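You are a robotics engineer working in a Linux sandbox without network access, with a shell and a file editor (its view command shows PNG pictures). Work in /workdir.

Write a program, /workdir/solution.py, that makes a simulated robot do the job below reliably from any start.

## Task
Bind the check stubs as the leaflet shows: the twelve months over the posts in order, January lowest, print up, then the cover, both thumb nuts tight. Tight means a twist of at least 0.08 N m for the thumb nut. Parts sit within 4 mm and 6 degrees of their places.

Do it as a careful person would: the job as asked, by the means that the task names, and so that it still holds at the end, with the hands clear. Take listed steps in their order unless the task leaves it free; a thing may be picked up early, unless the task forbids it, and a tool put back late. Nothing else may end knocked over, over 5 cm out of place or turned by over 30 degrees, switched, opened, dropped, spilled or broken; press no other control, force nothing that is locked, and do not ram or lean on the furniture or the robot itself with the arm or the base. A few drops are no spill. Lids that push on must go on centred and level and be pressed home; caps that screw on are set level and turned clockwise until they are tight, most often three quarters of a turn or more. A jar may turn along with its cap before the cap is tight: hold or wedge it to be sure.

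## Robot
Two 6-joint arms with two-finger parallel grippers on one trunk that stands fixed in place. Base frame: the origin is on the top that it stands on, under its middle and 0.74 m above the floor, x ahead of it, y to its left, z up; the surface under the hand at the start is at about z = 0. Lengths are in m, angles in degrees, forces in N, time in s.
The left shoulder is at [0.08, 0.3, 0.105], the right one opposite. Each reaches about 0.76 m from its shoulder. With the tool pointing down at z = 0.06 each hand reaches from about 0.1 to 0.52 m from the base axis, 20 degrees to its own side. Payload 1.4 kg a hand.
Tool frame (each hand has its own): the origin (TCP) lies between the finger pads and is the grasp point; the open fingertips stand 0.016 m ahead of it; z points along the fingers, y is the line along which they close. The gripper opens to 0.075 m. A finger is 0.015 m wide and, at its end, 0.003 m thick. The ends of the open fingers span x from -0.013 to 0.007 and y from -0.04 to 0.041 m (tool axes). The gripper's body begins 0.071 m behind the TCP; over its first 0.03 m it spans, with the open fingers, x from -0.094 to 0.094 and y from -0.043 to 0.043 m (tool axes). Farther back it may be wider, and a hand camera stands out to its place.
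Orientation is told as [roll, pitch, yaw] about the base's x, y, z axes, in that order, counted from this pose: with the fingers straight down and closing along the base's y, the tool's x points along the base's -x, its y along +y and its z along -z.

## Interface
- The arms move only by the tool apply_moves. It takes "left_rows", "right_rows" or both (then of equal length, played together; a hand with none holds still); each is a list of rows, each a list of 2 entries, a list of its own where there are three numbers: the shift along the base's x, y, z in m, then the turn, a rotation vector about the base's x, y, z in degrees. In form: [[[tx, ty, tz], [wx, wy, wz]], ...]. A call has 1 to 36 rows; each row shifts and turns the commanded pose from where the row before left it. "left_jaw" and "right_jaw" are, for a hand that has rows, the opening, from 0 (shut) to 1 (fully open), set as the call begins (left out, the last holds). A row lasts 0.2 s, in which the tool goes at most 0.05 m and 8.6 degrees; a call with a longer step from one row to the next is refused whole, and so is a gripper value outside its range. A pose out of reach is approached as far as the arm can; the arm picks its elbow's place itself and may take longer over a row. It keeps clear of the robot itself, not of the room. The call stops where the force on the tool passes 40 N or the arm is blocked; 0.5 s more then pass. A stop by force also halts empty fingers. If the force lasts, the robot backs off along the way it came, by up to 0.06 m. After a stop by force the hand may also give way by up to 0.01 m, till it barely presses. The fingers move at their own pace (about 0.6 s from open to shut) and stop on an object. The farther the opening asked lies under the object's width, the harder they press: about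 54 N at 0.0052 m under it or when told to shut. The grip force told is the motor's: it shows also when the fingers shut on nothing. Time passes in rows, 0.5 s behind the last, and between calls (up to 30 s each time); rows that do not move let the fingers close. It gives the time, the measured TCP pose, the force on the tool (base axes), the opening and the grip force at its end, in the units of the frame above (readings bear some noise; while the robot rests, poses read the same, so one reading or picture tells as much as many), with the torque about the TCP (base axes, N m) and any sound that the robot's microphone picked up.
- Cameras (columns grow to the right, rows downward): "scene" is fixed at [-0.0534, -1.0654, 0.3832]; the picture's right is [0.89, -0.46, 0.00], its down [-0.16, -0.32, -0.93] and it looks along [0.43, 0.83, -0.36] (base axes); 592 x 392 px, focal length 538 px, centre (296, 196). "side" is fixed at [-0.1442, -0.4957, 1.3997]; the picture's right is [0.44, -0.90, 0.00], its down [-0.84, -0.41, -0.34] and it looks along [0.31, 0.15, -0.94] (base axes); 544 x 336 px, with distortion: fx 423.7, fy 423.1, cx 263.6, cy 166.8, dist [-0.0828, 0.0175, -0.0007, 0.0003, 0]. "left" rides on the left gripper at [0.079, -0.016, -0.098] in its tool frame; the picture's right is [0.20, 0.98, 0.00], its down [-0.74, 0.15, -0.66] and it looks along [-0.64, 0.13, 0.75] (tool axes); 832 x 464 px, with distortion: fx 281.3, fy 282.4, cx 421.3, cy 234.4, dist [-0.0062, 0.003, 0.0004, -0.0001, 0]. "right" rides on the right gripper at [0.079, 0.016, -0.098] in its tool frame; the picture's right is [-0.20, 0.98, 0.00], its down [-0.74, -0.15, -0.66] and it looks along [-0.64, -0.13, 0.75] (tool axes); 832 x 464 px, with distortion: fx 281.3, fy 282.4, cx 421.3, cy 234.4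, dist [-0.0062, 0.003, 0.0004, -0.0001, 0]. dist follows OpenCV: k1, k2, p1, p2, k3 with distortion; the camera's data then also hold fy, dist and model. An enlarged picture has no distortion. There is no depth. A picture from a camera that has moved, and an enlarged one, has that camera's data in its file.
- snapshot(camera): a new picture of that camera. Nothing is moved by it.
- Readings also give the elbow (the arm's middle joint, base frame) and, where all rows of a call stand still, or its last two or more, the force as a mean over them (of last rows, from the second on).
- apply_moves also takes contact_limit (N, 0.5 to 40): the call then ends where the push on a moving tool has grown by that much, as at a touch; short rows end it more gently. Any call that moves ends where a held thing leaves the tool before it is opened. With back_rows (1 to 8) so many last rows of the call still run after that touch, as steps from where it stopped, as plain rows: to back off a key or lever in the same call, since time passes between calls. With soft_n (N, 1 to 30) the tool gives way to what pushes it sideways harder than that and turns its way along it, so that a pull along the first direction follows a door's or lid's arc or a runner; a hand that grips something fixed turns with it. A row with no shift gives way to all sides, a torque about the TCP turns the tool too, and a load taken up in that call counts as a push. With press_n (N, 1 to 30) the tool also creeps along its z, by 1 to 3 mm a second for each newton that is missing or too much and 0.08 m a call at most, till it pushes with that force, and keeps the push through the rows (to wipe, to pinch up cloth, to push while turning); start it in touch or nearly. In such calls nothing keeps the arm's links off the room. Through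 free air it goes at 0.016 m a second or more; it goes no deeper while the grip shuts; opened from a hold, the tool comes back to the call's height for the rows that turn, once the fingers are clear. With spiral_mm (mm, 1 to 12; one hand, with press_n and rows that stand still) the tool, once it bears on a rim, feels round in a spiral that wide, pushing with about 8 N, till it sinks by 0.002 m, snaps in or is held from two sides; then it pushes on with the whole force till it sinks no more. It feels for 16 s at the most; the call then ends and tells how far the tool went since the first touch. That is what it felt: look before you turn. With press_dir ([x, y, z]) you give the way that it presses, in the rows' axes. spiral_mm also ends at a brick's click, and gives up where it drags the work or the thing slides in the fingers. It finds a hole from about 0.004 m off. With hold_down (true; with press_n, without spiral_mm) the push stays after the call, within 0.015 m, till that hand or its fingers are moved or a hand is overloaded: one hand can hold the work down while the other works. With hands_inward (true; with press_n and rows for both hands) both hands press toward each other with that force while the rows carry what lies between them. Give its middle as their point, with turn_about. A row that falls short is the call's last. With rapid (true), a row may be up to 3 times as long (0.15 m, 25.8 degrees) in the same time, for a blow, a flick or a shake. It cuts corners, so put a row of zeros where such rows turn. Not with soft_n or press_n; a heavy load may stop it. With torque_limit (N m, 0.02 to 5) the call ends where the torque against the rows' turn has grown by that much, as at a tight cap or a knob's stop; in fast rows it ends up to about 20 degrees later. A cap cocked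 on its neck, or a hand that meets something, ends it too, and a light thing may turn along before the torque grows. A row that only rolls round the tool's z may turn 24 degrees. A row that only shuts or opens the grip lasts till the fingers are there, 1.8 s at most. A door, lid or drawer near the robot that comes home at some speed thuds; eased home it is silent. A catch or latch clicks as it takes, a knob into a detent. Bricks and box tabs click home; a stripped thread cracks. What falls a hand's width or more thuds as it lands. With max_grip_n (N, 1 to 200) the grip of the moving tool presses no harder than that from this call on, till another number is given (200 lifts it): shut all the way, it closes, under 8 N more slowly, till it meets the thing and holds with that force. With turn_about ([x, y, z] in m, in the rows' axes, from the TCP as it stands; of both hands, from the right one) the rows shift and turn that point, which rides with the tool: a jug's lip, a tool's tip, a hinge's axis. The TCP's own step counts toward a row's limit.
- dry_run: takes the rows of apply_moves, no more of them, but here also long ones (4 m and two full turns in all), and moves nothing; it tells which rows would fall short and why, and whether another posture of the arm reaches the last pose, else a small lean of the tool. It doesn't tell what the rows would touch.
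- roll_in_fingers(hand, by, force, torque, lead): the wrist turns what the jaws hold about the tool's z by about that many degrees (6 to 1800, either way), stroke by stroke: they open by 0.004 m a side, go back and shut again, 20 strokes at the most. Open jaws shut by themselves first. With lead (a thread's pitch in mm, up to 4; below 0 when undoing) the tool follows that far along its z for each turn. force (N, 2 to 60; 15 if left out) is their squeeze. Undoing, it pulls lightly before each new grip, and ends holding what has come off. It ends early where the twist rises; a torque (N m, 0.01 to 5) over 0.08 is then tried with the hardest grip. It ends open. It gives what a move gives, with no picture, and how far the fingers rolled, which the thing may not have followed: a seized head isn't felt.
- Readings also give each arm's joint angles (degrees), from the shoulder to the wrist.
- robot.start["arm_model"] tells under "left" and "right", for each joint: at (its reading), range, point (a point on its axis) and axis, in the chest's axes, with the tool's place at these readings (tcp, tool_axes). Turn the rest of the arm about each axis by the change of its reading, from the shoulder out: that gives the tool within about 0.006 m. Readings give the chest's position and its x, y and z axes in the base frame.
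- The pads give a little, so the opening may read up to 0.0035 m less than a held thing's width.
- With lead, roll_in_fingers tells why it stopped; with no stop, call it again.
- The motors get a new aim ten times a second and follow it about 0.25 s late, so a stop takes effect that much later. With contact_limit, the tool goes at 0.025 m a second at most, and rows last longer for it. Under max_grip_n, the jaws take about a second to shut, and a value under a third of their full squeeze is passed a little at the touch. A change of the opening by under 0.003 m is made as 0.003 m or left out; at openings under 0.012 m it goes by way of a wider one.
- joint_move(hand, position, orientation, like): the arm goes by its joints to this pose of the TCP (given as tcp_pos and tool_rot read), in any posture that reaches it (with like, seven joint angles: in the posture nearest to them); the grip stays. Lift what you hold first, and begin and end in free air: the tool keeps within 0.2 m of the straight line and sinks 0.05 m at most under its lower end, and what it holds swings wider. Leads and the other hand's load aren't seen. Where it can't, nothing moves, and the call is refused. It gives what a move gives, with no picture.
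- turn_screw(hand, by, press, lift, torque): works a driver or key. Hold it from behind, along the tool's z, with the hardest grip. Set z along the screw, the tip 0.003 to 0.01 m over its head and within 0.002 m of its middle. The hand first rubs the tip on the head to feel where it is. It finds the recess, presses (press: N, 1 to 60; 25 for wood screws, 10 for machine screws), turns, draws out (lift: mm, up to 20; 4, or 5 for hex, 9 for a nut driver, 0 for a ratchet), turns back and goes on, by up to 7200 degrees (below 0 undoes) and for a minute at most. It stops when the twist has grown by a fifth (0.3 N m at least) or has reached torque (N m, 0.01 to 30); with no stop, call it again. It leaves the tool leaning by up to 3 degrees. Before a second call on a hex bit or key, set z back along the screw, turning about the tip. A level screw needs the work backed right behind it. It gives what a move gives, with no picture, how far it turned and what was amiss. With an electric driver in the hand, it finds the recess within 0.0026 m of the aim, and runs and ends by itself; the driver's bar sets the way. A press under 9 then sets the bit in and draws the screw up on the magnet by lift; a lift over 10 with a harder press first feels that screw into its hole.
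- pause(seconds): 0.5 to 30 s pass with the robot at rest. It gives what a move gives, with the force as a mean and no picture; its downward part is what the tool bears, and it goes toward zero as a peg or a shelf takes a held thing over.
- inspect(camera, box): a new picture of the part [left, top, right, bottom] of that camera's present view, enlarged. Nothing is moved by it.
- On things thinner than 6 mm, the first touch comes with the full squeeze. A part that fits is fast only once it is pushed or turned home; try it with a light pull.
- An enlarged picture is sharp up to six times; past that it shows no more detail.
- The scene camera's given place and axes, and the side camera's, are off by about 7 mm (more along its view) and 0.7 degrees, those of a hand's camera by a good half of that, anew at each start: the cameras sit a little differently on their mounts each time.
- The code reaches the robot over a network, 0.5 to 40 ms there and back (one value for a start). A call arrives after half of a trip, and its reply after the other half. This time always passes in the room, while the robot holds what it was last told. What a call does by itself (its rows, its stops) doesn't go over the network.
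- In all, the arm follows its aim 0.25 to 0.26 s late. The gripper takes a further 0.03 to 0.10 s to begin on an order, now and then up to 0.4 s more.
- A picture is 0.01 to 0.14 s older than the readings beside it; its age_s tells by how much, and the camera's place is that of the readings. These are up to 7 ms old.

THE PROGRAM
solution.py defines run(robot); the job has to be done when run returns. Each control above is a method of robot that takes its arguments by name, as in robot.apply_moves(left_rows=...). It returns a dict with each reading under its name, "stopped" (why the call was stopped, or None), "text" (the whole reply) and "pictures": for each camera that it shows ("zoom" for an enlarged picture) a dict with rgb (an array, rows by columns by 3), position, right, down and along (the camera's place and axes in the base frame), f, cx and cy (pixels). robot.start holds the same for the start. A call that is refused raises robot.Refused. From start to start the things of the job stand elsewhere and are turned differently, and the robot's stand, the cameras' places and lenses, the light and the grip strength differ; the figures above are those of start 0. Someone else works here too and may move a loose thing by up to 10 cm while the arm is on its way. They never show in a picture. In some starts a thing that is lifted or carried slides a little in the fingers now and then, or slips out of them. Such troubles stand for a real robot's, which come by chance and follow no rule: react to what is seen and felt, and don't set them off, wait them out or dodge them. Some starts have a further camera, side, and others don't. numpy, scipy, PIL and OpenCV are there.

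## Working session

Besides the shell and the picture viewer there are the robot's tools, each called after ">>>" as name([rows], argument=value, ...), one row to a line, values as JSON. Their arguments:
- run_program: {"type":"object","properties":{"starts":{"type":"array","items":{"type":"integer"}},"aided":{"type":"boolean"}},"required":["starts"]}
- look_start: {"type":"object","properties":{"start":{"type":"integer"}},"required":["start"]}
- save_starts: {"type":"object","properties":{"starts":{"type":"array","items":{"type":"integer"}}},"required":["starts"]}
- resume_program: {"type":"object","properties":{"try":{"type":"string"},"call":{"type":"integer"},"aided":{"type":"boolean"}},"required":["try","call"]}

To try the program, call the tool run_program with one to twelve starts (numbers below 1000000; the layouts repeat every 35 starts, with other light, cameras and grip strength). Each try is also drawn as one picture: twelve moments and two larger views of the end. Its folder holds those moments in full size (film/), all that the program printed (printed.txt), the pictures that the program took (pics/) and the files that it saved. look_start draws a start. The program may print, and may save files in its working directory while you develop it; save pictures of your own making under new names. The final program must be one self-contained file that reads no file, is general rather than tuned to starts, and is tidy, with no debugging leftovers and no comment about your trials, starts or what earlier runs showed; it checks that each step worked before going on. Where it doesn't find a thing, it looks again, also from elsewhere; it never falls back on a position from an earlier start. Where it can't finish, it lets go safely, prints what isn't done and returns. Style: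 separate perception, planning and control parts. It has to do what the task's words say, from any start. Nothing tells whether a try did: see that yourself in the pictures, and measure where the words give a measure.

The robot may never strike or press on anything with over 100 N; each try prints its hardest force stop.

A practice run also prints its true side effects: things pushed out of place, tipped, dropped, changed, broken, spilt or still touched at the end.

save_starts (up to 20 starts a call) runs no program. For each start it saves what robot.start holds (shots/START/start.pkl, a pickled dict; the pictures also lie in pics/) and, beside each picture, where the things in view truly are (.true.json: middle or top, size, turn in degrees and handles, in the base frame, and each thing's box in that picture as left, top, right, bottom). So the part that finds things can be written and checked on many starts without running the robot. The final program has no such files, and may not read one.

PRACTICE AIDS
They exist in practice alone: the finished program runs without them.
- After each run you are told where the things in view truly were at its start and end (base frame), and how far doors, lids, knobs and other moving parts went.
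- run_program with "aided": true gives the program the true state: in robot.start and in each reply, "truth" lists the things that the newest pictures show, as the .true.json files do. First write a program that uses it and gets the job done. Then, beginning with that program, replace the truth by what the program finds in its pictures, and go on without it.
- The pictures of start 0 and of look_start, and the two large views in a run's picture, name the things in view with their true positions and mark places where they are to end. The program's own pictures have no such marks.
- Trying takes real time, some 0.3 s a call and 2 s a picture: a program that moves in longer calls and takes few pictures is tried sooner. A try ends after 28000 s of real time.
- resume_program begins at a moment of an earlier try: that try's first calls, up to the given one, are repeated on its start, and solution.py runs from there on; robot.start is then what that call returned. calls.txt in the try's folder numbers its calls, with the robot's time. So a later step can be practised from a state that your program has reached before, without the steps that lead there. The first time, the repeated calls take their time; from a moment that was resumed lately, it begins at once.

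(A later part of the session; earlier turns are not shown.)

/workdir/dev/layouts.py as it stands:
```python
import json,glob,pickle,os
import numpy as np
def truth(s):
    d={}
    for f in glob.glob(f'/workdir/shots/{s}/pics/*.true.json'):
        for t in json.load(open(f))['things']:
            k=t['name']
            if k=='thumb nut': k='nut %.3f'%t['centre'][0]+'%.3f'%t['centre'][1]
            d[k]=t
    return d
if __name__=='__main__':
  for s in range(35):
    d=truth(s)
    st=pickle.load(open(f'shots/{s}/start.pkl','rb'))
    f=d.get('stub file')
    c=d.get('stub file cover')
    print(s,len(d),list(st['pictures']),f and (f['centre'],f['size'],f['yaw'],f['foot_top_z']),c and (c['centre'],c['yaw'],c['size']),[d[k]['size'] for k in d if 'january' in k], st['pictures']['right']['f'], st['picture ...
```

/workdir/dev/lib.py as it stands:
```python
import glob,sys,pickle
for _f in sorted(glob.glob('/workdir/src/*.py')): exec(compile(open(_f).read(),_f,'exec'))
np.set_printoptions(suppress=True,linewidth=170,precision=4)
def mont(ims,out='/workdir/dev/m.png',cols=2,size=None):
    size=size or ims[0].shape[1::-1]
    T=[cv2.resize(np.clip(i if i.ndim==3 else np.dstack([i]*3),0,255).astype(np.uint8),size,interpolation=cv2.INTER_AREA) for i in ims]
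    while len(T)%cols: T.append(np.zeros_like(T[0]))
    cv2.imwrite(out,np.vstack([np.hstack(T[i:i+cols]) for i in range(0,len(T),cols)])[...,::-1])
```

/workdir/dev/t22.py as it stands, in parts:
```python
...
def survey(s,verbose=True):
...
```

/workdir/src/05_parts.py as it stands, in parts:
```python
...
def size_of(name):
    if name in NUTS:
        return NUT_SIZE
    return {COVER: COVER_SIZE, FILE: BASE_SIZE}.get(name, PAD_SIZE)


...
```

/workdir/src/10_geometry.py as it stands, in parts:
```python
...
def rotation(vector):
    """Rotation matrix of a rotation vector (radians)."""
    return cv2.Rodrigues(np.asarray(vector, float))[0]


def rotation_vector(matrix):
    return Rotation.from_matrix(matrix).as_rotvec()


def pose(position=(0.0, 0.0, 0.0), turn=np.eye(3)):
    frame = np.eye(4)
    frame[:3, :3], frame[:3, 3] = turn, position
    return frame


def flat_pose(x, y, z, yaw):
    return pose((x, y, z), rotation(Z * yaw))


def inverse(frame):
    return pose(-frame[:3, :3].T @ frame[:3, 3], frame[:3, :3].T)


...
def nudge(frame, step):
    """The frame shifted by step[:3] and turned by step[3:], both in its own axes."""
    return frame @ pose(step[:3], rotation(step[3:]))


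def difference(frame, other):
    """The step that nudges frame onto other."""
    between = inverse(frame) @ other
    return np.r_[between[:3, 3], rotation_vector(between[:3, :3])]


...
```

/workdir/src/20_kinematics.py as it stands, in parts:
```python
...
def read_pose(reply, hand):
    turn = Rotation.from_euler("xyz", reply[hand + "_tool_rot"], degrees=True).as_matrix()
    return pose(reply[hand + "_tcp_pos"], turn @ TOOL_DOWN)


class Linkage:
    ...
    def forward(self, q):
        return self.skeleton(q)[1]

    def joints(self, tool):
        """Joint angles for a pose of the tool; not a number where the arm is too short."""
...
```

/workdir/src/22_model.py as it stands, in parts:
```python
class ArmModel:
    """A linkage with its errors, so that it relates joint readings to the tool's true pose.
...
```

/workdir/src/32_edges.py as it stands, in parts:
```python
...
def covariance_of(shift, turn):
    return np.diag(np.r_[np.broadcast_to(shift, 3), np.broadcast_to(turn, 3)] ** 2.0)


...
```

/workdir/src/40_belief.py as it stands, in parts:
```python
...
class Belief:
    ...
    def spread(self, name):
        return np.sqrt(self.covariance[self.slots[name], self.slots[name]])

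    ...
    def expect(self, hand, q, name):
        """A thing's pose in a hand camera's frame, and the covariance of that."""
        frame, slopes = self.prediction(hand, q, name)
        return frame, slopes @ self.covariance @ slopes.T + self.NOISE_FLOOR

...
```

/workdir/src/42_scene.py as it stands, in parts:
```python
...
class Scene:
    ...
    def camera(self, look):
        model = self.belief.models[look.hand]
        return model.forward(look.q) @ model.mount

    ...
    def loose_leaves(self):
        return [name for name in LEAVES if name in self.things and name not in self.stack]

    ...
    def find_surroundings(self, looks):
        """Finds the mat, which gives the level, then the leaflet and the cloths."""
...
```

View /workdir/dev/m.png

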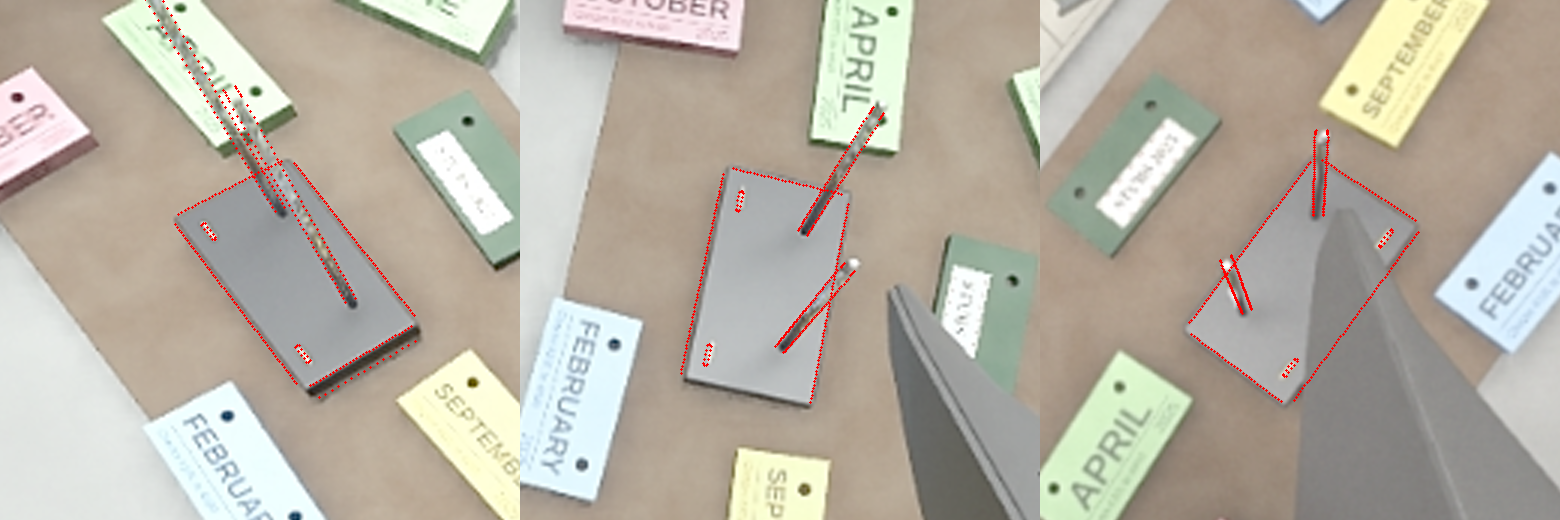

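```bash
cd /workdir/dev; cat > t24.py <<'E'
from t22 import *
for s in(5,):
    S,looks=survey(s,False); T=truth(s); S.find_surroundings(looks)
    for l in looks:
        out=[]
        for n in S.loose_leaves():
            fr,cov=S.belief.expect(l.hand,l.q,n); f=S.fit(l.view,n,fr,covariance_of(6*MM,2*DEG))
            if f.support>.8 and f.count>60: out.append('%s %s'%(n[:3],((S.camera(l)@f.frame-S.things[n])[:3,3]/MM).round(0)))
        print(l.hand,*out)
    for h,m in S.belief.models.items(): print(h,(m.errors[:17]/DEG).round(2),(m.errors[17:]/MM).round(1))
    for n,f in S.things.items():
        k=n.lower()+' stub pad' if n!=COVER else 'stub file cover'; print(n,((f[:3,3]-T[k]['centre']-[0,0,size_of(n)[2]/2])/MM).round(1),(S.belief.spread(n)*[1e3,1e3,1e3,57,57,57]).round(1))
E
python3 t24.py
```

```text
left MAY [ 0. -4.  4.] JUN [ 0.  1. -1.] NOV [ 0.  2. -0.]
left JAN [ 1.  1. -6.] FEB [-0.  2. -3.] MAR [ 1.  3. -4.] APR [-1.  3. -1.] JUN [-1.  4. -0.] JUL [ 1.  2. -4.] AUG [ 2.  2. -6.] SEP [ 1.  2. -5.] COV [-2.  5.  4.]
left JAN [ 2. -3. -6.] FEB [0. 0. 0.] MAR [-1.  1.  3.] MAY [ 2. -5.  5.] JUN [ 1. -0. -1.] JUL [ 0. -1. -1.] AUG [-1.  1.  1.] SEP [ 0. -0. -1.] OCT [ 0. -0.  1.] COV [ 1.  0. -2.]
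left JAN [ 0. -1. -1.] FEB [-1. -0. -0.] MAR [-0. -1. -1.] JUL [-1. -1. -0.] AUG [ 0. -1. -1.] SEP [-1. -0.  0.]
left JUL [ 0. -2.  4.] SEP [-1. -2.  4.]
right
right JAN [ 0. -5. -4.] FEB [ 1. -5. -4.] MAR [-0. -5. -4.] APR [ 2. -3. -9.] MAY [ 2. -7. -5.] JUN [ 1. -8. -5.] JUL [ 0. -5. -1.] AUG [-0. -5. -3.] SEP [ 0. -5. -4.] OCT [ 1. -5. -6.] COV [-0. -8. -3.]
right JAN [ 0. -2. -2.] FEB [ 1. -2. -5.] MAR [ 1. -2. -4.] JUN [ 0. -3. -5.] JUL [ 0. -2. -2.] AUG [ 1. -2. -3.] SEP [ 0. -2. -3.] COV [-0. -3. -3.]
right FEB [-0. -1. -3.] MAR [ 0. -2. -5.] APR [ 0. -3. -3.] MAY [ 1. -5.  0.] JUN [ 0. -2. -4.] JUL [-0. -2. -4.] SEP [-0. -2. -2.] OCT [ 0. -2. -3.] NOV [ 1. -1. -5.] DEC [ 1.  1. -7.] COV [-0. -2. -2.]
right FEB [-0. -0.  1.] APR [-0. -0.  0.] MAY [ 1. -6.  5.] JUN [-1. -0.  1.] SEP [-0. -0. -0.] OCT [-0. -1.  1.] NOV [ 0.  1. -0.] DEC [ 0.  0. -0.] COV [-0. -0.  0.]
left [ 0.58 -0.44 -1.2  -0.3   2.87  1.15 -0.    0.02  0.02  0.01 -0.08  0.09  0.17  0.14  0.49  0.69 -0.09] [-3.9  4.2  1.7]
right [-0.44 -0.78 -0.52  0.17 -2.39 -0.28  0.01  0.13  0.09 -0.02  0.23 -0.12  0.18  0.19  0.43  0.54 -0.1 ] [ 0.7 -3.1  2.9]
MAY [-3.5  8.9 -3.9] [4.6 4.5 1.1 0.5 0.2 0.6]
JUNE [-0.6  2.4 -0.5] [5.4 3.7 0.4 0.2 0.3 0.5]
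NOVEMBER [-0.5  3.  -0. ] [5.7 4.3 0.3 0.1 0.1 0.5]
APRIL [-1.2  2.8 -0. ] [4.4 4.2 0.3 0.1 0.1 0.5]
FEBRUARY [-2.2  1.9  0.1] [3.9 3.7 0.2 0.2 0.1 0.5]
SEPTEMBER [-1.7  1.4  0.1] [4.3 3.8 0.2 0.2 0.1 0.5]
JANUARY [-1.9  0.8  0.1] [4.3 4.1 0.2 0.2 0.1 0.5]
JULY [-2.3  1.   0.2] [4.  4.  0.3 0.2 0.1 0.5]
AUGUST [-1.6  0.8 -0.2] [4.7 4.1 0.2 0.1 0.1 0.5]
MARCH [-1.3  1.1 -0.3] [3.7 4.8 0.2 0.2 0.1 0.5]
COVER [-1.   2.1 -0.1] [4.7 3.8 0.2 0.1 0.1 0.5]
OCTOBER [-1.7  3.5  0. ] [4.3 3.9 0.3 0.1 0.1 0.5]
DECEMBER [-0.8  3.7 -0. ] [4.2 5.1 0.3 0.1 0.1 0.5]
```

```bash
cd /workdir/dev; cat > t25.py <<'E'
from t22 import *
from scipy.optimize import least_squares
key=lambda n: n.lower()+' stub pad' if n!=COVER else 'stub file cover'
out={}
for s in(5,0,3,15,21,12):
    S,looks=survey(s,False); T=truth(s); S.find_surroundings(looks); obs=[]
    for i,l in enumerate(looks):
        for n in S.loose_leaves():
            if T[key(n)]['tilt']: continue
            fr,cov=S.belief.expect(l.hand,l.q,n); f=S.fit(l.view,n,fr,covariance_of(6*MM,2*DEG))
            if f.support>.85 and f.count>100: obs.append((i,n,f))
    names=sorted({n for _,n,_ in obs}); ids=sorted({i for i,_,_ in obs})
    P0={n:flat_pose(*T[key(n)]['centre'][:2],T[key(n)]['foot_top_z'][1],T[key(n)]['yaw']*DEG) for n in names}
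    C0={i:S.camera(looks[i]) for i in ids}; R=[np.linalg.cholesky(f.information+1e-6*np.eye(6)).T for _,_,f in obs]
    def un(x): return {n:nudge(P0[n],np.r_[x[3*k:3*k+2],0,0,0,x[3*k+2]]) for k,n in enumerate(names)},{i:nudge(C0[i],x[3*len(names)+6*k:][:6]) for k,i in enumerate(ids)}
    def res(x):
        P,C=un(x); return np.concatenate([r@difference(f.frame,inverse(C[i])@P[n]) for r,(i,n,f) in zip(R,obs)]+[(x[:3*len(names)].reshape(-1,3)/[.3*MM,.3*MM,.3*DEG]).ravel()])
    sol=least_squares(res,np.zeros(3*len(names)+6*len(ids)),loss='soft_l1',x_scale=1e-3); P,C=un(sol.x); print('start',s,'rms',np.sqrt(np.mean(sol.fun**2)).round(2))
    for i in ids:
        l=looks[i]; m=S.belief.models[l.hand]; n=sum(o[0]==i for o in obs)
        if n>=3: print('  ',l.hand[0],n,(l.q/DEG).round(0),((m.linkage.joints(C[i]@inverse(m.mount))-l.q)/DEG).round(2))
    out[s]=[(looks[i].hand,looks[i].q,C[i],sum(o[0]==i for o in obs),S.belief.models[looks[i].hand].mount) for i in ids]
pickle.dump(out,open('cams.pkl','wb'))
E
python3 t25.py
```

```text
start 5 rms 0.56
   l 9 [  15.  -20.   86.   84.   40. -109.] [ 1.83 -0.49 -0.34  0.89  3.74  2.48]
   l 8 [-20.  -0.  80.  81.  26. -70.] [ 0.73 -0.71  0.42 -0.14  2.49  1.17]
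   l 4 [ -35.    5.   65.   84.   39. -109.] [ 0.31 -0.36  0.28 -0.23  2.03  0.96]
   r 8 [-15. -20.  85.  84. -40. 109.] [-2.02  0.46 -0.65  1.58 -3.5  -2.02]
   r 7 [ 20.  -0.  80.  80. -25.  70.] [-1.67  0.29 -0.49  1.44 -2.76 -1.7 ]
   r 8 [ 35.   5.  64.  85. -40. 109.] [-1.31  0.42 -0.75  1.88 -2.36 -1.66]
   r 7 [ 55.   0.  85.  75. -30. 100.] [-1.32  0.03  0.24  1.43 -2.11 -1.49]
start 0 rms 0.48
   l 4 [  15.  -20.   85.   84.   40. -109.] [-1.69  1.15 -0.86  0.95 -1.48  2.1 ]
   l 6 [ -35.    6.   65.   84.   40. -109.] [-0.45  2.04 -2.21  2.83 -1.9   3.71]
   l 7 [ -55.    0.   84.   76.   30. -100.] [ 0.03  1.81 -1.25  2.52 -1.82  3.72]
   r 4 [  -1.   -6.   71.   84.   39. -110.] [ 0.22  0.63 -0.9   1.41  1.08  0.76]
   r 5 [-15. -20.  85.  84. -40. 110.] [ 1.   -0.35  0.25  0.39  2.05  1.34]
   r 4 [ 20.  -1.  81.  80. -25.  70.] [ 0.81  0.22 -0.32  0.9   2.27  1.3 ]
start 3 rms 0.66
   l 9 [  15.  -20.   85.   84.   40. -110.] [ 2.43 -1.29 -0.59  0.93  0.89 -0.35]
   l 6 [-20.  -0.  80.  80.  25. -70.] [-0.59 -2.73  1.83 -2.08 -1.2  -3.79]
   l 8 [ -35.    5.   65.   84.   40. -109.] [-1.35 -2.9   2.47 -3.01 -1.8  -4.47]
   l 7 [ -55.    0.   85.   75.   31. -100.] [-2.29 -2.34  2.07 -3.22 -2.26 -5.36]
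   r 9 [-15. -20.  85.  84. -40. 109.] [ 1.93 -0.45  0.39  0.24  3.04  0.15]
   r 4 [ 20.   0.  80.  80. -25.  71.] [ 1.22  0.19 -0.25  0.86  3.15 -0.57]
   r 5 [ 35.   5.  65.  84. -40. 110.] [ 1.12  0.61 -0.85  1.4   3.15 -0.98]
   r 5 [ 55.   0.  85.  75. -30. 100.] [ 0.78  0.6  -0.52  1.22  3.09 -0.98]
start 15 rms 0.58
   l 4 [  0.  -5.  70.  84. -40. 110.] [-0.57 -0.59  0.42  0.37  0.34  0.54]
   l 9 [  14.  -20.   85.   84.   40. -110.] [ 0.71 -0.42  0.18  0.22  1.19  1.82]
   l 5 [-20.  -1.  80.  80.  25. -70.] [-0.15 -0.55  0.41 -0.18  0.16  1.06]
   l 5 [ -35.    5.   65.   83.   40. -110.] [-0.46 -0.26  0.11 -0.24 -0.47  0.87]
   l 4 [ -55.    0.   84.   76.   30. -100.] [-0.66 -0.25  0.68 -0.57 -0.78  0.64]
   r 7 [-15. -20.  84.  84. -40. 109.] [ 0.14  0.59 -0.58  1.18  0.07 -0.2 ]
   r 4 [ 20.  -0.  80.  80. -25.  71.] [-0.26  0.71 -0.77  1.68  0.37 -0.8 ]
   r 7 [ 35.   5.  65.  83. -40. 110.] [ 0.09  1.62 -2.15  2.68  1.03 -0.91]
   r 7 [ 55.   0.  85.  75. -30. 100.] [-0.32  1.03 -0.7   2.04  1.24 -0.85]
start 21 rms 0.61
   l 8 [  15.  -20.   85.   84.   40. -110.] [ 0.66 -0.09 -0.54  1.02  0.33 -0.56]
   l 7 [-20.   0.  80.  80.  25. -70.] [-0.01 -0.02 -0.35  0.66 -0.51 -1.17]
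   l 7 [ -35.    5.   66.   84.   40. -110.] [-0.3  -0.2   0.03  0.44 -0.98 -1.14]
   l 5 [ -55.    0.   85.   75.   30. -100.] [-0.42 -0.18  0.49  0.17 -1.19 -1.37]
   r 9 [-15. -20.  85.  84. -40. 110.] [-1.93 -1.85 -0.03 -0.09 -1.18 -0.63]
   r 5 [ 20.  -0.  80.  80. -25.  70.] [ 0.52 -3.01  2.39 -2.74  0.3   2.01]
   r 4 [ 35.   5.  64.  84. -39. 110.] [ 0.89 -2.81  2.59 -3.33  0.59  2.33]
   r 3 [ 55.   0.  85.  75. -31. 100.] [ 1.65 -2.15  1.72 -3.28  0.76  3.23]
start 12 rms 0.53
   l 7 [  15.  -20.   85.   84.   40. -109.] [-0.72  0.9  -0.49  1.03 -1.    0.64]
   l 5 [-20.   0.  80.  81.  25. -70.] [-0.11  1.75 -1.89  2.14 -1.29  1.5 ]
   l 7 [ -35.    5.   66.   83.   40. -110.] [-0.28  1.86 -2.13  2.46 -1.89  1.59]
   l 7 [ -55.    0.   85.   75.   30. -100.] [ 0.07  1.58 -1.11  2.14 -1.92  2.05]
   r 7 [-15. -20.  85.  84. -40. 110.] [-2.6  -0.86 -0.26  0.79 -2.71 -0.82]
   r 7 [ 20.  -0.  80.  80. -25.  71.] [-0.33 -2.04  1.56 -1.43 -0.77  1.81]
   r 3 [ 35.   5.  65.  84. -40. 109.] [ 0.02 -1.46  0.91 -1.17 -0.56  1.92]
   r 3 [ 55.   0.  84.  75. -30. 100.] [ 0.94 -1.2   0.86 -1.49  0.04  2.86]
```

```bash
cd /workdir/dev; cat > t26.py <<'E'
from lib import *
from scipy.optimize import least_squares
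D=pickle.load(open('cams.pkl','rb'))
W=np.r_[np.full(3,1/(.6*MM)),np.full(3,1/(.15*DEG))]
for mode in('shift','shift+tilt','gain'):
  print(mode)
  for s,L in D.items():
    st=pickle.load(open(f'/workdir/shots/{s}/start.pkl','rb'))
    for h in('left','right'):
        O=[o for o in L if o[0]==h and o[3]>=3]; m=ArmModel(st,h); mount=O[0][4]
        def res(x):
            m.errors=ArmModel.TYPICAL.copy(); m.errors[:6]=x[:6]; r=[]
            for _,q,C,n,_ in O:
                if mode=='gain': T=m.forward(q+x[6:12]*(q-np.radians([0,0,75,80,0,0])))
                else:
                    T=m.forward(q); T=pose(m.linkage.foot+x[6:9],rotation(np.r_[x[9:11],0]*(mode!='shift')))@pose(-m.linkage.foot)@T
                r.append(W*difference(T@mount,C))
            return np.r_[np.concatenate(r),x[:6]/(3*DEG),x[6:]/.03]
        sol=least_squares(res,np.zeros(12),x_scale=1e-2); x=sol.x
        print('  ',s,h[0],len(O),'rms %.2f'%np.sqrt(np.mean(sol.fun[:-12]**2)),(x[:6]/DEG).round(2),(x[6:]*1000).round(1))
E
python3 t26.py
```

```text
shift
   5 l 3 rms 1.22 [ 0.72  0.06 -1.42 -0.71  2.76  1.26] [-6.6  1.8  0.8  0.   0.   0. ]
   5 r 4 rms 1.47 [-0.79 -0.35 -0.6   0.2  -2.5  -0.82] [-0.4 -4.   1.9  0.   0.   0. ]
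   0 l 3 rms 1.94 [-0.97  0.35 -2.13  2.27 -1.63  2.89] [ 5.6 -0.4 -2.5  0.   0.   0. ]
   0 r 3 rms 1.32 [ 0.27 -0.91  0.85 -0.57  1.52  0.62] [-0.2  1.5  4.6  0.   0.   0. ]
   3 l 4 rms 1.26 [-0.75 -0.54 -1.06 -3.08 -1.17 -3.83] [-13.1   5.7   1.7   0.    0.    0. ]
   3 r 4 rms 0.97 [ 1.15 -0.97 -0.56  0.76  2.89 -0.7 ] [ 2.8  1.6 -0.4  0.   0.   0. ]
   15 l 5 rms 1.91 [-0.12 -0.65  0.06 -1.31  0.22  1.08] [-4.   0.5  2.6  0.   0.   0. ]
   15 r 4 rms 2.05 [-0.12 -0.3   0.26  0.23  0.51 -0.74] [0.1 0.2 5.4 0.  0.  0. ]
   21 l 4 rms 1.58 [-0.44 -0.1  -1.5   0.   -0.64 -1.51] [-2.7  3.  -0.3  0.   0.   0. ]
   21 r 4 rms 0.72 [ 0.14 -1.06 -0.62 -3.15 -0.02  1.6 ] [-11.3  -2.9   1.2   0.    0.    0. ]
   12 l 4 rms 1.84 [-0.55  0.17 -0.92  0.99 -1.47  1.14] [2.7 0.5 1.9 0.  0.  0. ]
   12 r 4 rms 1.47 [-0.35 -0.51 -0.25 -2.58 -1.01  1.65] [-10.4  -3.8   4.2   0.    0.    0. ]
shift+tilt
   5 l 3 rms 0.39 [ 0.87 -0.48  0.42 -1.04  3.15  1.26] [  2.2   1.9   2.4   2.3 -19.5   0. ]
   5 r 4 rms 0.49 [-0.84 -0.5   0.22  0.33 -2.8  -0.77] [  6.9  -3.    1.3   1.2 -17.1   0. ]
   0 l 3 rms 0.94 [-1.15  0.18 -1.71  2.52 -1.23  2.44] [ 14.2   0.8  -4.2   2.3 -17.7   0. ]
   0 r 3 rms 1.24 [ 0.36 -0.84  0.87 -0.25  1.81  0.55] [ 3.   3.5  3.6  5.3 -7.3  0. ]
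   3 l 4 rms 0.70 [-0.67 -0.6  -0.51 -2.82 -1.06 -3.76] [ -7.6   3.3   0.9  -4.5 -13.3   0. ]
   3 r 4 rms 0.72 [ 1.09 -1.   -0.2   0.9   2.81 -0.75] [ 6.1  3.  -0.8  2.6 -8.2  0. ]
   15 l 5 rms 1.07 [-0.01 -0.84  1.25 -1.17  0.35  1.2 ] [  4.6  -2.4   2.8  -5.2 -20.8   0. ]
   15 r 4 rms 0.93 [-0.2  -0.53  1.48  0.31  0.12 -0.7 ] [  9.5   1.7   5.1   2.  -22.4   0. ]
   21 l 4 rms 0.58 [-0.39 -0.28 -0.58  0.14 -0.33 -1.57] [  5.2   1.7  -0.8  -1.9 -18.4   0. ]
   21 r 4 rms 0.67 [ 0.11 -1.07 -0.49 -3.06 -0.03  1.56] [-9.9 -2.1  0.9  1.5 -3.4  0. ]
   12 l 4 rms 0.59 [-0.44  0.07  0.05  1.33 -1.28  1.25] [ 11.6  -3.    0.8  -6.7 -21.5   0. ]
   12 r 4 rms 0.91 [-0.45 -0.57  0.36 -2.27 -1.11  1.53] [ -4.3  -1.    3.3   5.2 -14.4   0. ]
gain
   5 l 3 rms 1.83 [ 0.89 -1.16 -0.5  -0.35  2.11  1.23] [ 10.9  -0.9 -22.   -8.3  19.7  -0.3]
   5 r 4 rms 1.68 [-1.62 -0.41 -1.07  1.19 -1.92 -1.67] [  5.4 -13.8  -3.  -38.   25.6   0.7]
   0 l 3 rms 1.47 [-0.92  1.03 -2.15  1.88 -2.72  3.35] [-13.1  -8.7   7.3 -47.9  33.    0.1]
   0 r 3 rms 1.25 [ 0.6  -0.33 -0.99  0.67  1.67  0.87] [ -3.5  -3.5 -11.4   6.   -5.9  -0.3]
   3 l 4 rms 3.56 [-0.29 -2.95  0.63 -2.4  -2.23 -3.35] [24.6 10.5  8.2 -9.7 30.8  6.7]
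   3 r 4 rms 0.86 [ 1.44 -0.42 -1.02  0.61  3.16 -0.52] [-9.3 -5.6  7.1 -2.9  6.7 -1.3]
   15 l 5 rms 2.11 [-0.19 -1.06 -0.31 -0.6   0.22  1.  ] [ 5.1  4.  12.  -4.3 -3.   0.9]
   15 r 4 rms 1.93 [ 0.05  0.31 -1.72  1.53  0.82 -1.19] [ -3.9  -4.3   9.7 -35.7   8.3   5.5]
   21 l 4 rms 1.80 [ 0.05 -0.75 -0.87  0.22 -1.15 -1.37] [  7.3  -0.1   8.3 -22.5  19.6  -1.9]
   21 r 4 rms 2.72 [ 0.18 -3.07  0.87 -2.87  0.81  1.17] [ 18.   12.    0.8 -11.1  18.9   9.9]
   12 l 4 rms 1.78 [-0.31  0.87 -2.15  1.65 -1.56  1.18] [ -3.5  -7.7  14.8 -11.7   6.1  -3.4]
   12 r 4 rms 2.81 [-0.59 -2.08  0.09 -1.45  0.42  0.94] [ 18.6   5.7   4.6 -24.4  41.2   9.9]
```

```bash
cd /workdir/dev; cat t8.py t9.py | head -80; python3 -c "
import pickle
d=pickle.load(open('ba_006_start48.pkl','rb')); print(type(d), [ (type(x), len(x)) for x in d] if not isinstance(d,dict) else list(d)[:10])"
```

```text
from lib import *
import sys
from kin import Kin,J,rot
from scipy.optimize import least_squares
run=sys.argv[1]
out,truth=pickle.load(open(f'/workdir/dev/obs_{run}.pkl','rb'))
out=[o for o in out if len(o['obs'])>=2]
for o in out:
    o['v']=View(dict(o['view'],rgb=np.zeros((2,2,3)))); o['C']=o['v'].told.copy(); o['e']={k:Edges(*x,0) for k,x in o['obs'].items()}
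P0={m:flat_pose(*truth[m.lower()+' stub pad']['centre'][:2],truth[m.lower()+' stub pad']['foot_top_z'][1],truth[m.lower()+' stub pad']['yaw']*DEG) for m in MONTHS}
P=dict(P0); n=len(out)
for it in range(12):
    H=np.zeros((6*n+72,)*2); g=np.zeros(6*n+72); allm=[]
    for i,o in enumerate(out):
        for m,e in o['e'].items():
            k=MONTHS.index(m); F=inverse(o['C'])@P[m]; r=e.misses(o['v'],F); S=edge_slopes(o['v'],e,F)
            Fi=inverse(F); A=np.zeros((6,6)); A[:3,:3]=A[3:,3:]=Fi[:3,:3]; A[:3,3:]=skew(Fi[:3,3])@Fi[:3,:3]
            Jm=np.hstack([-S@A,S]); idx=np.r_[6*i:6*i+6,6*n+6*k:6*n+6*k+6]; H[np.ix_(idx,idx)]+=Jm.T@Jm; g[idx]-=Jm.T@r; allm.append(r)
    for k,m in enumerate(MONTHS):
        K=stiffness_of([.0004,.0004,.00002],[1e-4,1e-4,.006]); idx=np.r_[6*n+6*k:6*n+6*k+6]; H[np.ix_(idx,idx)]+=K; g[idx]+=K@difference(P[m],P0[m])
    d=np.linalg.solve(H,g).reshape(-1,6)
    for i,o in enumerate(out): o['C']=nudge(o['C'],d[i])
    for k,m in enumerate(MONTHS): P[m]=nudge(P[m],d[n+k])
print('rms px',np.concatenate(allm).std(),'mean',np.concatenate(allm).mean())
kin=Kin(pickle.load(open('/workdir/shots/13/start.pkl','rb')),'right')
for o in out:
    o['q']=np.radians(np.array(o['read']['right_joint angles'])[J]); o['T']=pose(o['read']['right_tcp_pos'],rot(o['read']['right_tool_rot']))
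M0=[inverse(o['T'])@o['v'].told for o in out]; M=pose(np.mean([m[:3,3] for m in M0],0),Rotation.from_matrix([m[:3,:3] for m in M0]).mean().as_matrix()); print(M)
for o in out:
    T=o['v'].told@inverse(M); o['qf']=kin.ik(T[:3,3],T[:3,:3],o['q'])[0]
pickle.dump(([dict(tag=o['tag'],C=o['C'],q=o['qf'],told=o['v'].told,F=o['read']['right_wrist_force']) for o in out],M,P),open(f'/workdir/dev/ba_{run}.pkl','wb'))
from lib import *
import sys
from kin import Kin,J,rot
from scipy.optimize import least_squares
run=sys.argv[1]
D,M,P=pickle.load(open(f'/workdir/dev/ba_{run}.pkl','rb'))
kin=Kin(pickle.load(open('/workdir/shots/13/start.pkl','rb')),'right')
def grav(q):
    t,R,Jm,Pt,A=kin.fk(q,True)
    ms=[(1,(Pt[1]+Pt[2])/2,1.3),(2,(Pt[2]+Pt[3])/2,1.0),(3,Pt[4],.45),(4,Pt[5],.4),(5,t+R@[-.04,0,-.09],.6)]
    return np.array([sum(A[j]@np.cross(c-Pt[j],[0,0,-9.8*m]) for l,c,m in ms if l>=j) for j in range(6)])
for o in D: o['g']=grav(o['q'])
def res(x,mode):
    r=[]
    for o in D:
        q=o['q']+x[:6]
        if mode>=1: q=q+x[12:18]*o['g']
        if mode>=2: q=q+x[18:24]*np.tanh(o['g']/.05)
        if mode>=3: q=q+x[24:30]*(o['q']-np.radians([0,20,80,70,90,0]))
        p,R=kin.fk(q); C=pose(p,R)@nudge(M,x[6:12]); d=difference(C,o['C']); r.append(d*[1e3,1e3,1e3,300,300,300])
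    return np.r_[np.ravel(r),x*1.0]
for mode in range(4):
    s=least_squares(res,np.zeros(30),args=(mode,),loss='soft_l1'); r=s.fun[:-30].reshape(-1,6)
    print(mode,'rms mm',r[:,:3].std(0),'deg',r[:,3:].std(0)/300/DEG); print('  off',s.x[:6]/DEG,'cam',s.x[6:9]*1e3,s.x[9:12]/DEG); print('  ',(s.x[12:]/DEG).round(2))
    if mode==1: x1=s.x
Mm=nudge(M,x1[6:12]); rows=[]
for o in D:
    T=o['C']@inverse(Mm); q=kin.ik(T[:3,3],T[:3,:3],o['q'])[0]; o['dq']=(q-o['q'])/DEG
W,Hh=300,200; tiles=[]
for key in('g','q','i'):
  for j in range(6):
    im=np.full((Hh,W,3),255,np.uint8); x=np.array([o[key][j] for o in D]) if key!='i' else np.arange(len(D)); y=np.array([o['dq'][j] for o in D]); y0=np.median(y)
    for a,b,o in zip(x,y,D): cv2.circle(im,(int(10+280*(a-x.min())/(np.ptp(x)+1e-9)),int(100-(b-y0)*80)),2,{'rnd':(0,0,0),'fine':(255,0,0),'roll':(0,150,0)}.get(o['tag'],(0,0,255)),-1)
    cv2.putText(im,'j%d %s %.2f..%.2f y0 %.2f'%(j+1,key,x.min(),x.max(),y0),(5,12),0,.4,(0,0,0)); cv2.rectangle(im,(0,0),(W-1,Hh-1),(150,150,150)); tiles.append(im)
mont(tiles,cols=6)
<class 'tuple'> [(<class 'list'>, 54), (<class 'numpy.ndarray'>, 4), (<class 'dict'>, 12)]
```

```bash
cd /workdir/dev; cat > t27.py <<'E'
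from lib import *
from scipy.optimize import least_squares
D=pickle.load(open('cams.pkl','rb')); W=np.r_[np.full(3,1/(.6*MM)),np.full(3,1/(.15*DEG))]
arms=[]
for s,L in D.items():
    st=pickle.load(open(f'/workdir/shots/{s}/start.pkl','rb'))
    for h in('left','right'):
        O=[o for o in L if o[0]==h and o[3]>=3]; m=ArmModel(st,h); arms.append((s,h,m,np.array([o[1] for o in O]),[o[2] for o in O],O[0][4],m.linkage.lengths.copy(),m.linkage.joints(read_pose(st,h))))
st=pickle.load(open('/workdir/shots/13/start.pkl','rb')); m=ArmModel(st,'right'); B,M,_=pickle.load(open('ba_006_start48.pkl','rb')); mt=pickle.load(open('belief48.pkl','rb'))[1]
A48=(48,'right',m,np.array([m.linkage.joints(o['told']@inverse(M)) for o in B]),[o['C'] for o in B],mt,m.linkage.lengths.copy(),m.linkage.joints(read_pose(st,'right')))
print((A48[3].min(0)/DEG).round(),(A48[3].max(0)/DEG).round())
def fit(arms,use,show=False):
    mask=np.zeros(16); 
    for k in use: mask[{'flex':np.s_[:4],'tilt':np.s_[4:6],'len':np.s_[6:9],'mount':np.s_[9:15]}[k]]=1
    def res(x):
        g=x[:16]*mask; r=[]
        for k,(s,h,m,q,C,mount,ln,home) in enumerate(arms):
            y=x[16+9*k:][:9]; m.errors=ArmModel.TYPICAL.copy(); m.errors[:6]=y[:6]; m.errors[12:16]+=g[:4]; m.linkage.lengths=ln+g[6:9]
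            sg=np.array([1,1,1,1,1,1]) if h=='right' else np.array([-1,1,1,1,-1,-1])
            T=pose(m.linkage.foot+y[6:9],rotation(np.r_[g[4:6],0]))@pose(-m.linkage.foot)@m.forward(q)@nudge(mount,g[9:15]*sg)
            d=np.linalg.inv(T)@np.array(C); r.append((np.c_[d[:,:3,3],rotation_vector(d[:,:3,:3])]*W).ravel())
        return np.r_[np.concatenate(r),x/.03]
    sol=least_squares(res,np.zeros(16+9*len(arms)),x_scale=1e-2); x=sol.x
    print(use,'rms %.2f'%np.sqrt(np.mean(sol.fun[:-len(x)]**2)),'flex',((x[:4]+ArmModel.TYPICAL[12:16])/DEG).round(2),'tilt',(x[4:6]/DEG).round(2),'len',(x[6:9]/MM).round(1),'mount',(x[9:15]*[1e3,1e3,1e3,57,57,57]).round(1))
    if show:
        res(x)
        for k,(s,h,m,q,C,mount,ln,home) in enumerate(arms):
            y=x[16+9*k:][:9]; g=x[:16]*mask; T=pose(m.linkage.foot+y[6:9],rotation(np.r_[g[4:6],0]))@pose(-m.linkage.foot)@m.forward(home); print('   ',s,h[0],(y[:6]/DEG).round(1),(y[6:]/MM).round(1),'home err',((T-m.linkage.forward(home))[:3,3]/MM).round(1))
for a in(arms,[A48]):
    for use in([],['flex'],['tilt'],['len'],['mount'],['flex','tilt'],['flex','mount'],['flex','len'],['flex','tilt','mount','len']): fit(a,use,use in(['flex'],))
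E
python3 t27.py
```

```text
[ -28.  -43.   62.   44.  -32. -102.] [ 65.  20. 132.  84.  25. 111.]
[] rms 1.54 flex [0.15 0.15 0.6  0.6 ] tilt [0. 0.] len [0. 0. 0.] mount [0. 0. 0. 0. 0. 0.]
['flex'] rms 1.47 flex [0.12 0.52 0.69 1.19] tilt [0. 0.] len [-0. -0. -0.] mount [ 0. -0. -0.  0.  0.  0.]
    5 l [ 0.8  0.2 -2.9 -0.9  3.   1.4] [-6.9  1.2  1.5] home err [-1.1 -1.3 -3.7]
    5 r [-0.8 -0.2 -2.3  0.1 -2.7 -0.9] [-0.4 -3.7  2. ] home err [-1.2 -1.6 -2.4]
    0 l [-0.8  0.3 -3.   1.7 -1.4  3.1] [ 4.9 -1.3 -0.2] home err [ 0.4  0.7 -3.3]
    0 r [ 0.2 -0.8 -0.8 -0.6  1.4  0.5] [-0.2  1.9  5. ] home err [-3.8 -0.8 -2.2]
    3 l [-0.7 -0.4 -2.8 -3.1 -1.  -3.7] [-13.3   5.3   1.7] home err [ 1.4  1.2 -2.7]
    3 r [ 1.1 -0.9 -2.1  0.6  2.7 -0.8] [2.6 2.  0.1] home err [-0.9 -0.3 -0.8]
    15 l [-0.1 -0.5 -1.7 -1.3  0.3  1.1] [-4.2  0.2  2.6] home err [-1.5 -0.2 -3.7]
    15 r [-0.2 -0.2 -1.5  0.2  0.4 -0.8] [0.1 0.5 5.3] home err [-4.2 -2.1 -2.3]
    21 l [-0.3 -0.  -3.  -0.2 -0.5 -1.4] [-2.9  2.5  0.5] home err [ 0.2  0.7 -3.1]
    21 r [ 0.1 -0.9 -2.5 -3.1 -0.2  1.5] [-11.4  -2.6   0.8] home err [ 2.  -0.3 -1.9]
    12 l [-0.5  0.2 -2.4  0.8 -1.3  1.2] [2.5 0.  2.7] home err [-0.7  2.1 -3.5]
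    12 r [-0.4 -0.3 -2.1 -2.5 -1.2  1.6] [-10.4  -3.5   3.7] home err [-0.8 -1.2 -3. ]
['tilt'] rms 0.99 flex [0.15 0.15 0.6  0.6 ] tilt [ 0.02 -0.86] len [-0. -0.  0.] mount [ 0.  0. -0.  0.  0. -0.]
['len'] rms 1.49 flex [0.15 0.15 0.6  0.6 ] tilt [0. 0.] len [-3.3  4.2 -4.4] mount [ 0. -0. -0. -0.  0.  0.]
['mount'] rms 1.51 flex [0.15 0.15 0.6  0.6 ] tilt [0. 0.] len [0. 0. 0.] mount [ 0.9  0.   1.3 -0.2 -0.1  0.2]
['flex', 'tilt'] rms 0.87 flex [0.06 0.17 0.35 0.92] tilt [ 0.03 -0.96] len [ 0. -0. -0.] mount [-0.  0. -0.  0. -0.  0.]
['flex', 'mount'] rms 1.39 flex [ 0.09  0.55 -0.71 -1.2 ] tilt [ 0. -0.] len [0. 0. 0.] mount [ 0.9  0.4  2.7 -0.6  0.2  0.2]
['flex', 'len'] rms 1.46 flex [0.12 0.36 0.38 1.32] tilt [-0.  0.] len [-1.7  3.7 -5.4] mount [-0. -0. -0. -0.  0.  0.]
['flex', 'tilt', 'mount', 'len'] rms 0.84 flex [ 0.05  0.1  -0.14  0.15] tilt [ 0.03 -0.96] len [-1.2  0.2 -1.4] mount [-0.7  0.1 -0.2 -0.2  0.  -0. ]
[] rms 1.78 flex [0.15 0.15 0.6  0.6 ] tilt [0. 0.] len [0. 0. 0.] mount [0. 0. 0. 0. 0. 0.]
['flex'] rms 1.68 flex [0.07 0.08 0.63 1.2 ] tilt [ 0. -0.] len [-0.  0. -0.] mount [ 0. -0.  0.  0. -0.  0.]
    48 r [ 0.3 -0.4  0.  -2.3  1.3  1.8] [-7.5  1.4  2. ] home err [ 0.7  0.9 -2.1]
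['tilt'] rms 1.75 flex [0.15 0.15 0.6  0.6 ] tilt [ 0.04 -0.22] len [-0.  0. -0.] mount [-0.  0. -0. -0. -0. -0.]
['len'] rms 1.74 flex [0.15 0.15 0.6  0.6 ] tilt [0. 0.] len [-0.6  0.   3.4] mount [-0.  0.  0.  0. -0.  0.]
['mount'] rms 1.44 flex [0.15 0.15 0.6  0.6 ] tilt [0. 0.] len [0. 0. 0.] mount [ 2.2  0.4  1.9  0.1 -0.7  0.6]
['flex', 'tilt'] rms 1.67 flex [0.07 0.01 0.64 1.2 ] tilt [-0.04 -0.17] len [-0.  0. -0.] mount [ 0.  0. -0.  0. -0. -0.]
['flex', 'mount'] rms 1.37 flex [0.08 0.06 0.61 1.15] tilt [ 0. -0.] len [ 0. -0. -0.] mount [ 2.   0.6  1.6  0.2 -0.6  0.6]
['flex', 'len'] rms 1.66 flex [0.07 0.2  0.7  1.2 ] tilt [-0. -0.] len [ 1.  -1.2  4. ] mount [-0. -0.  0.  0. -0.  0.]
['flex', 'tilt', 'mount', 'len'] rms 1.23 flex [0.09 0.25 0.77 1.15] tilt [ 0.05 -0.06] len [-0.4 -3.4  5.6] mount [ 2.1  1.9  0.8  0.2 -0.6  0.7]
```

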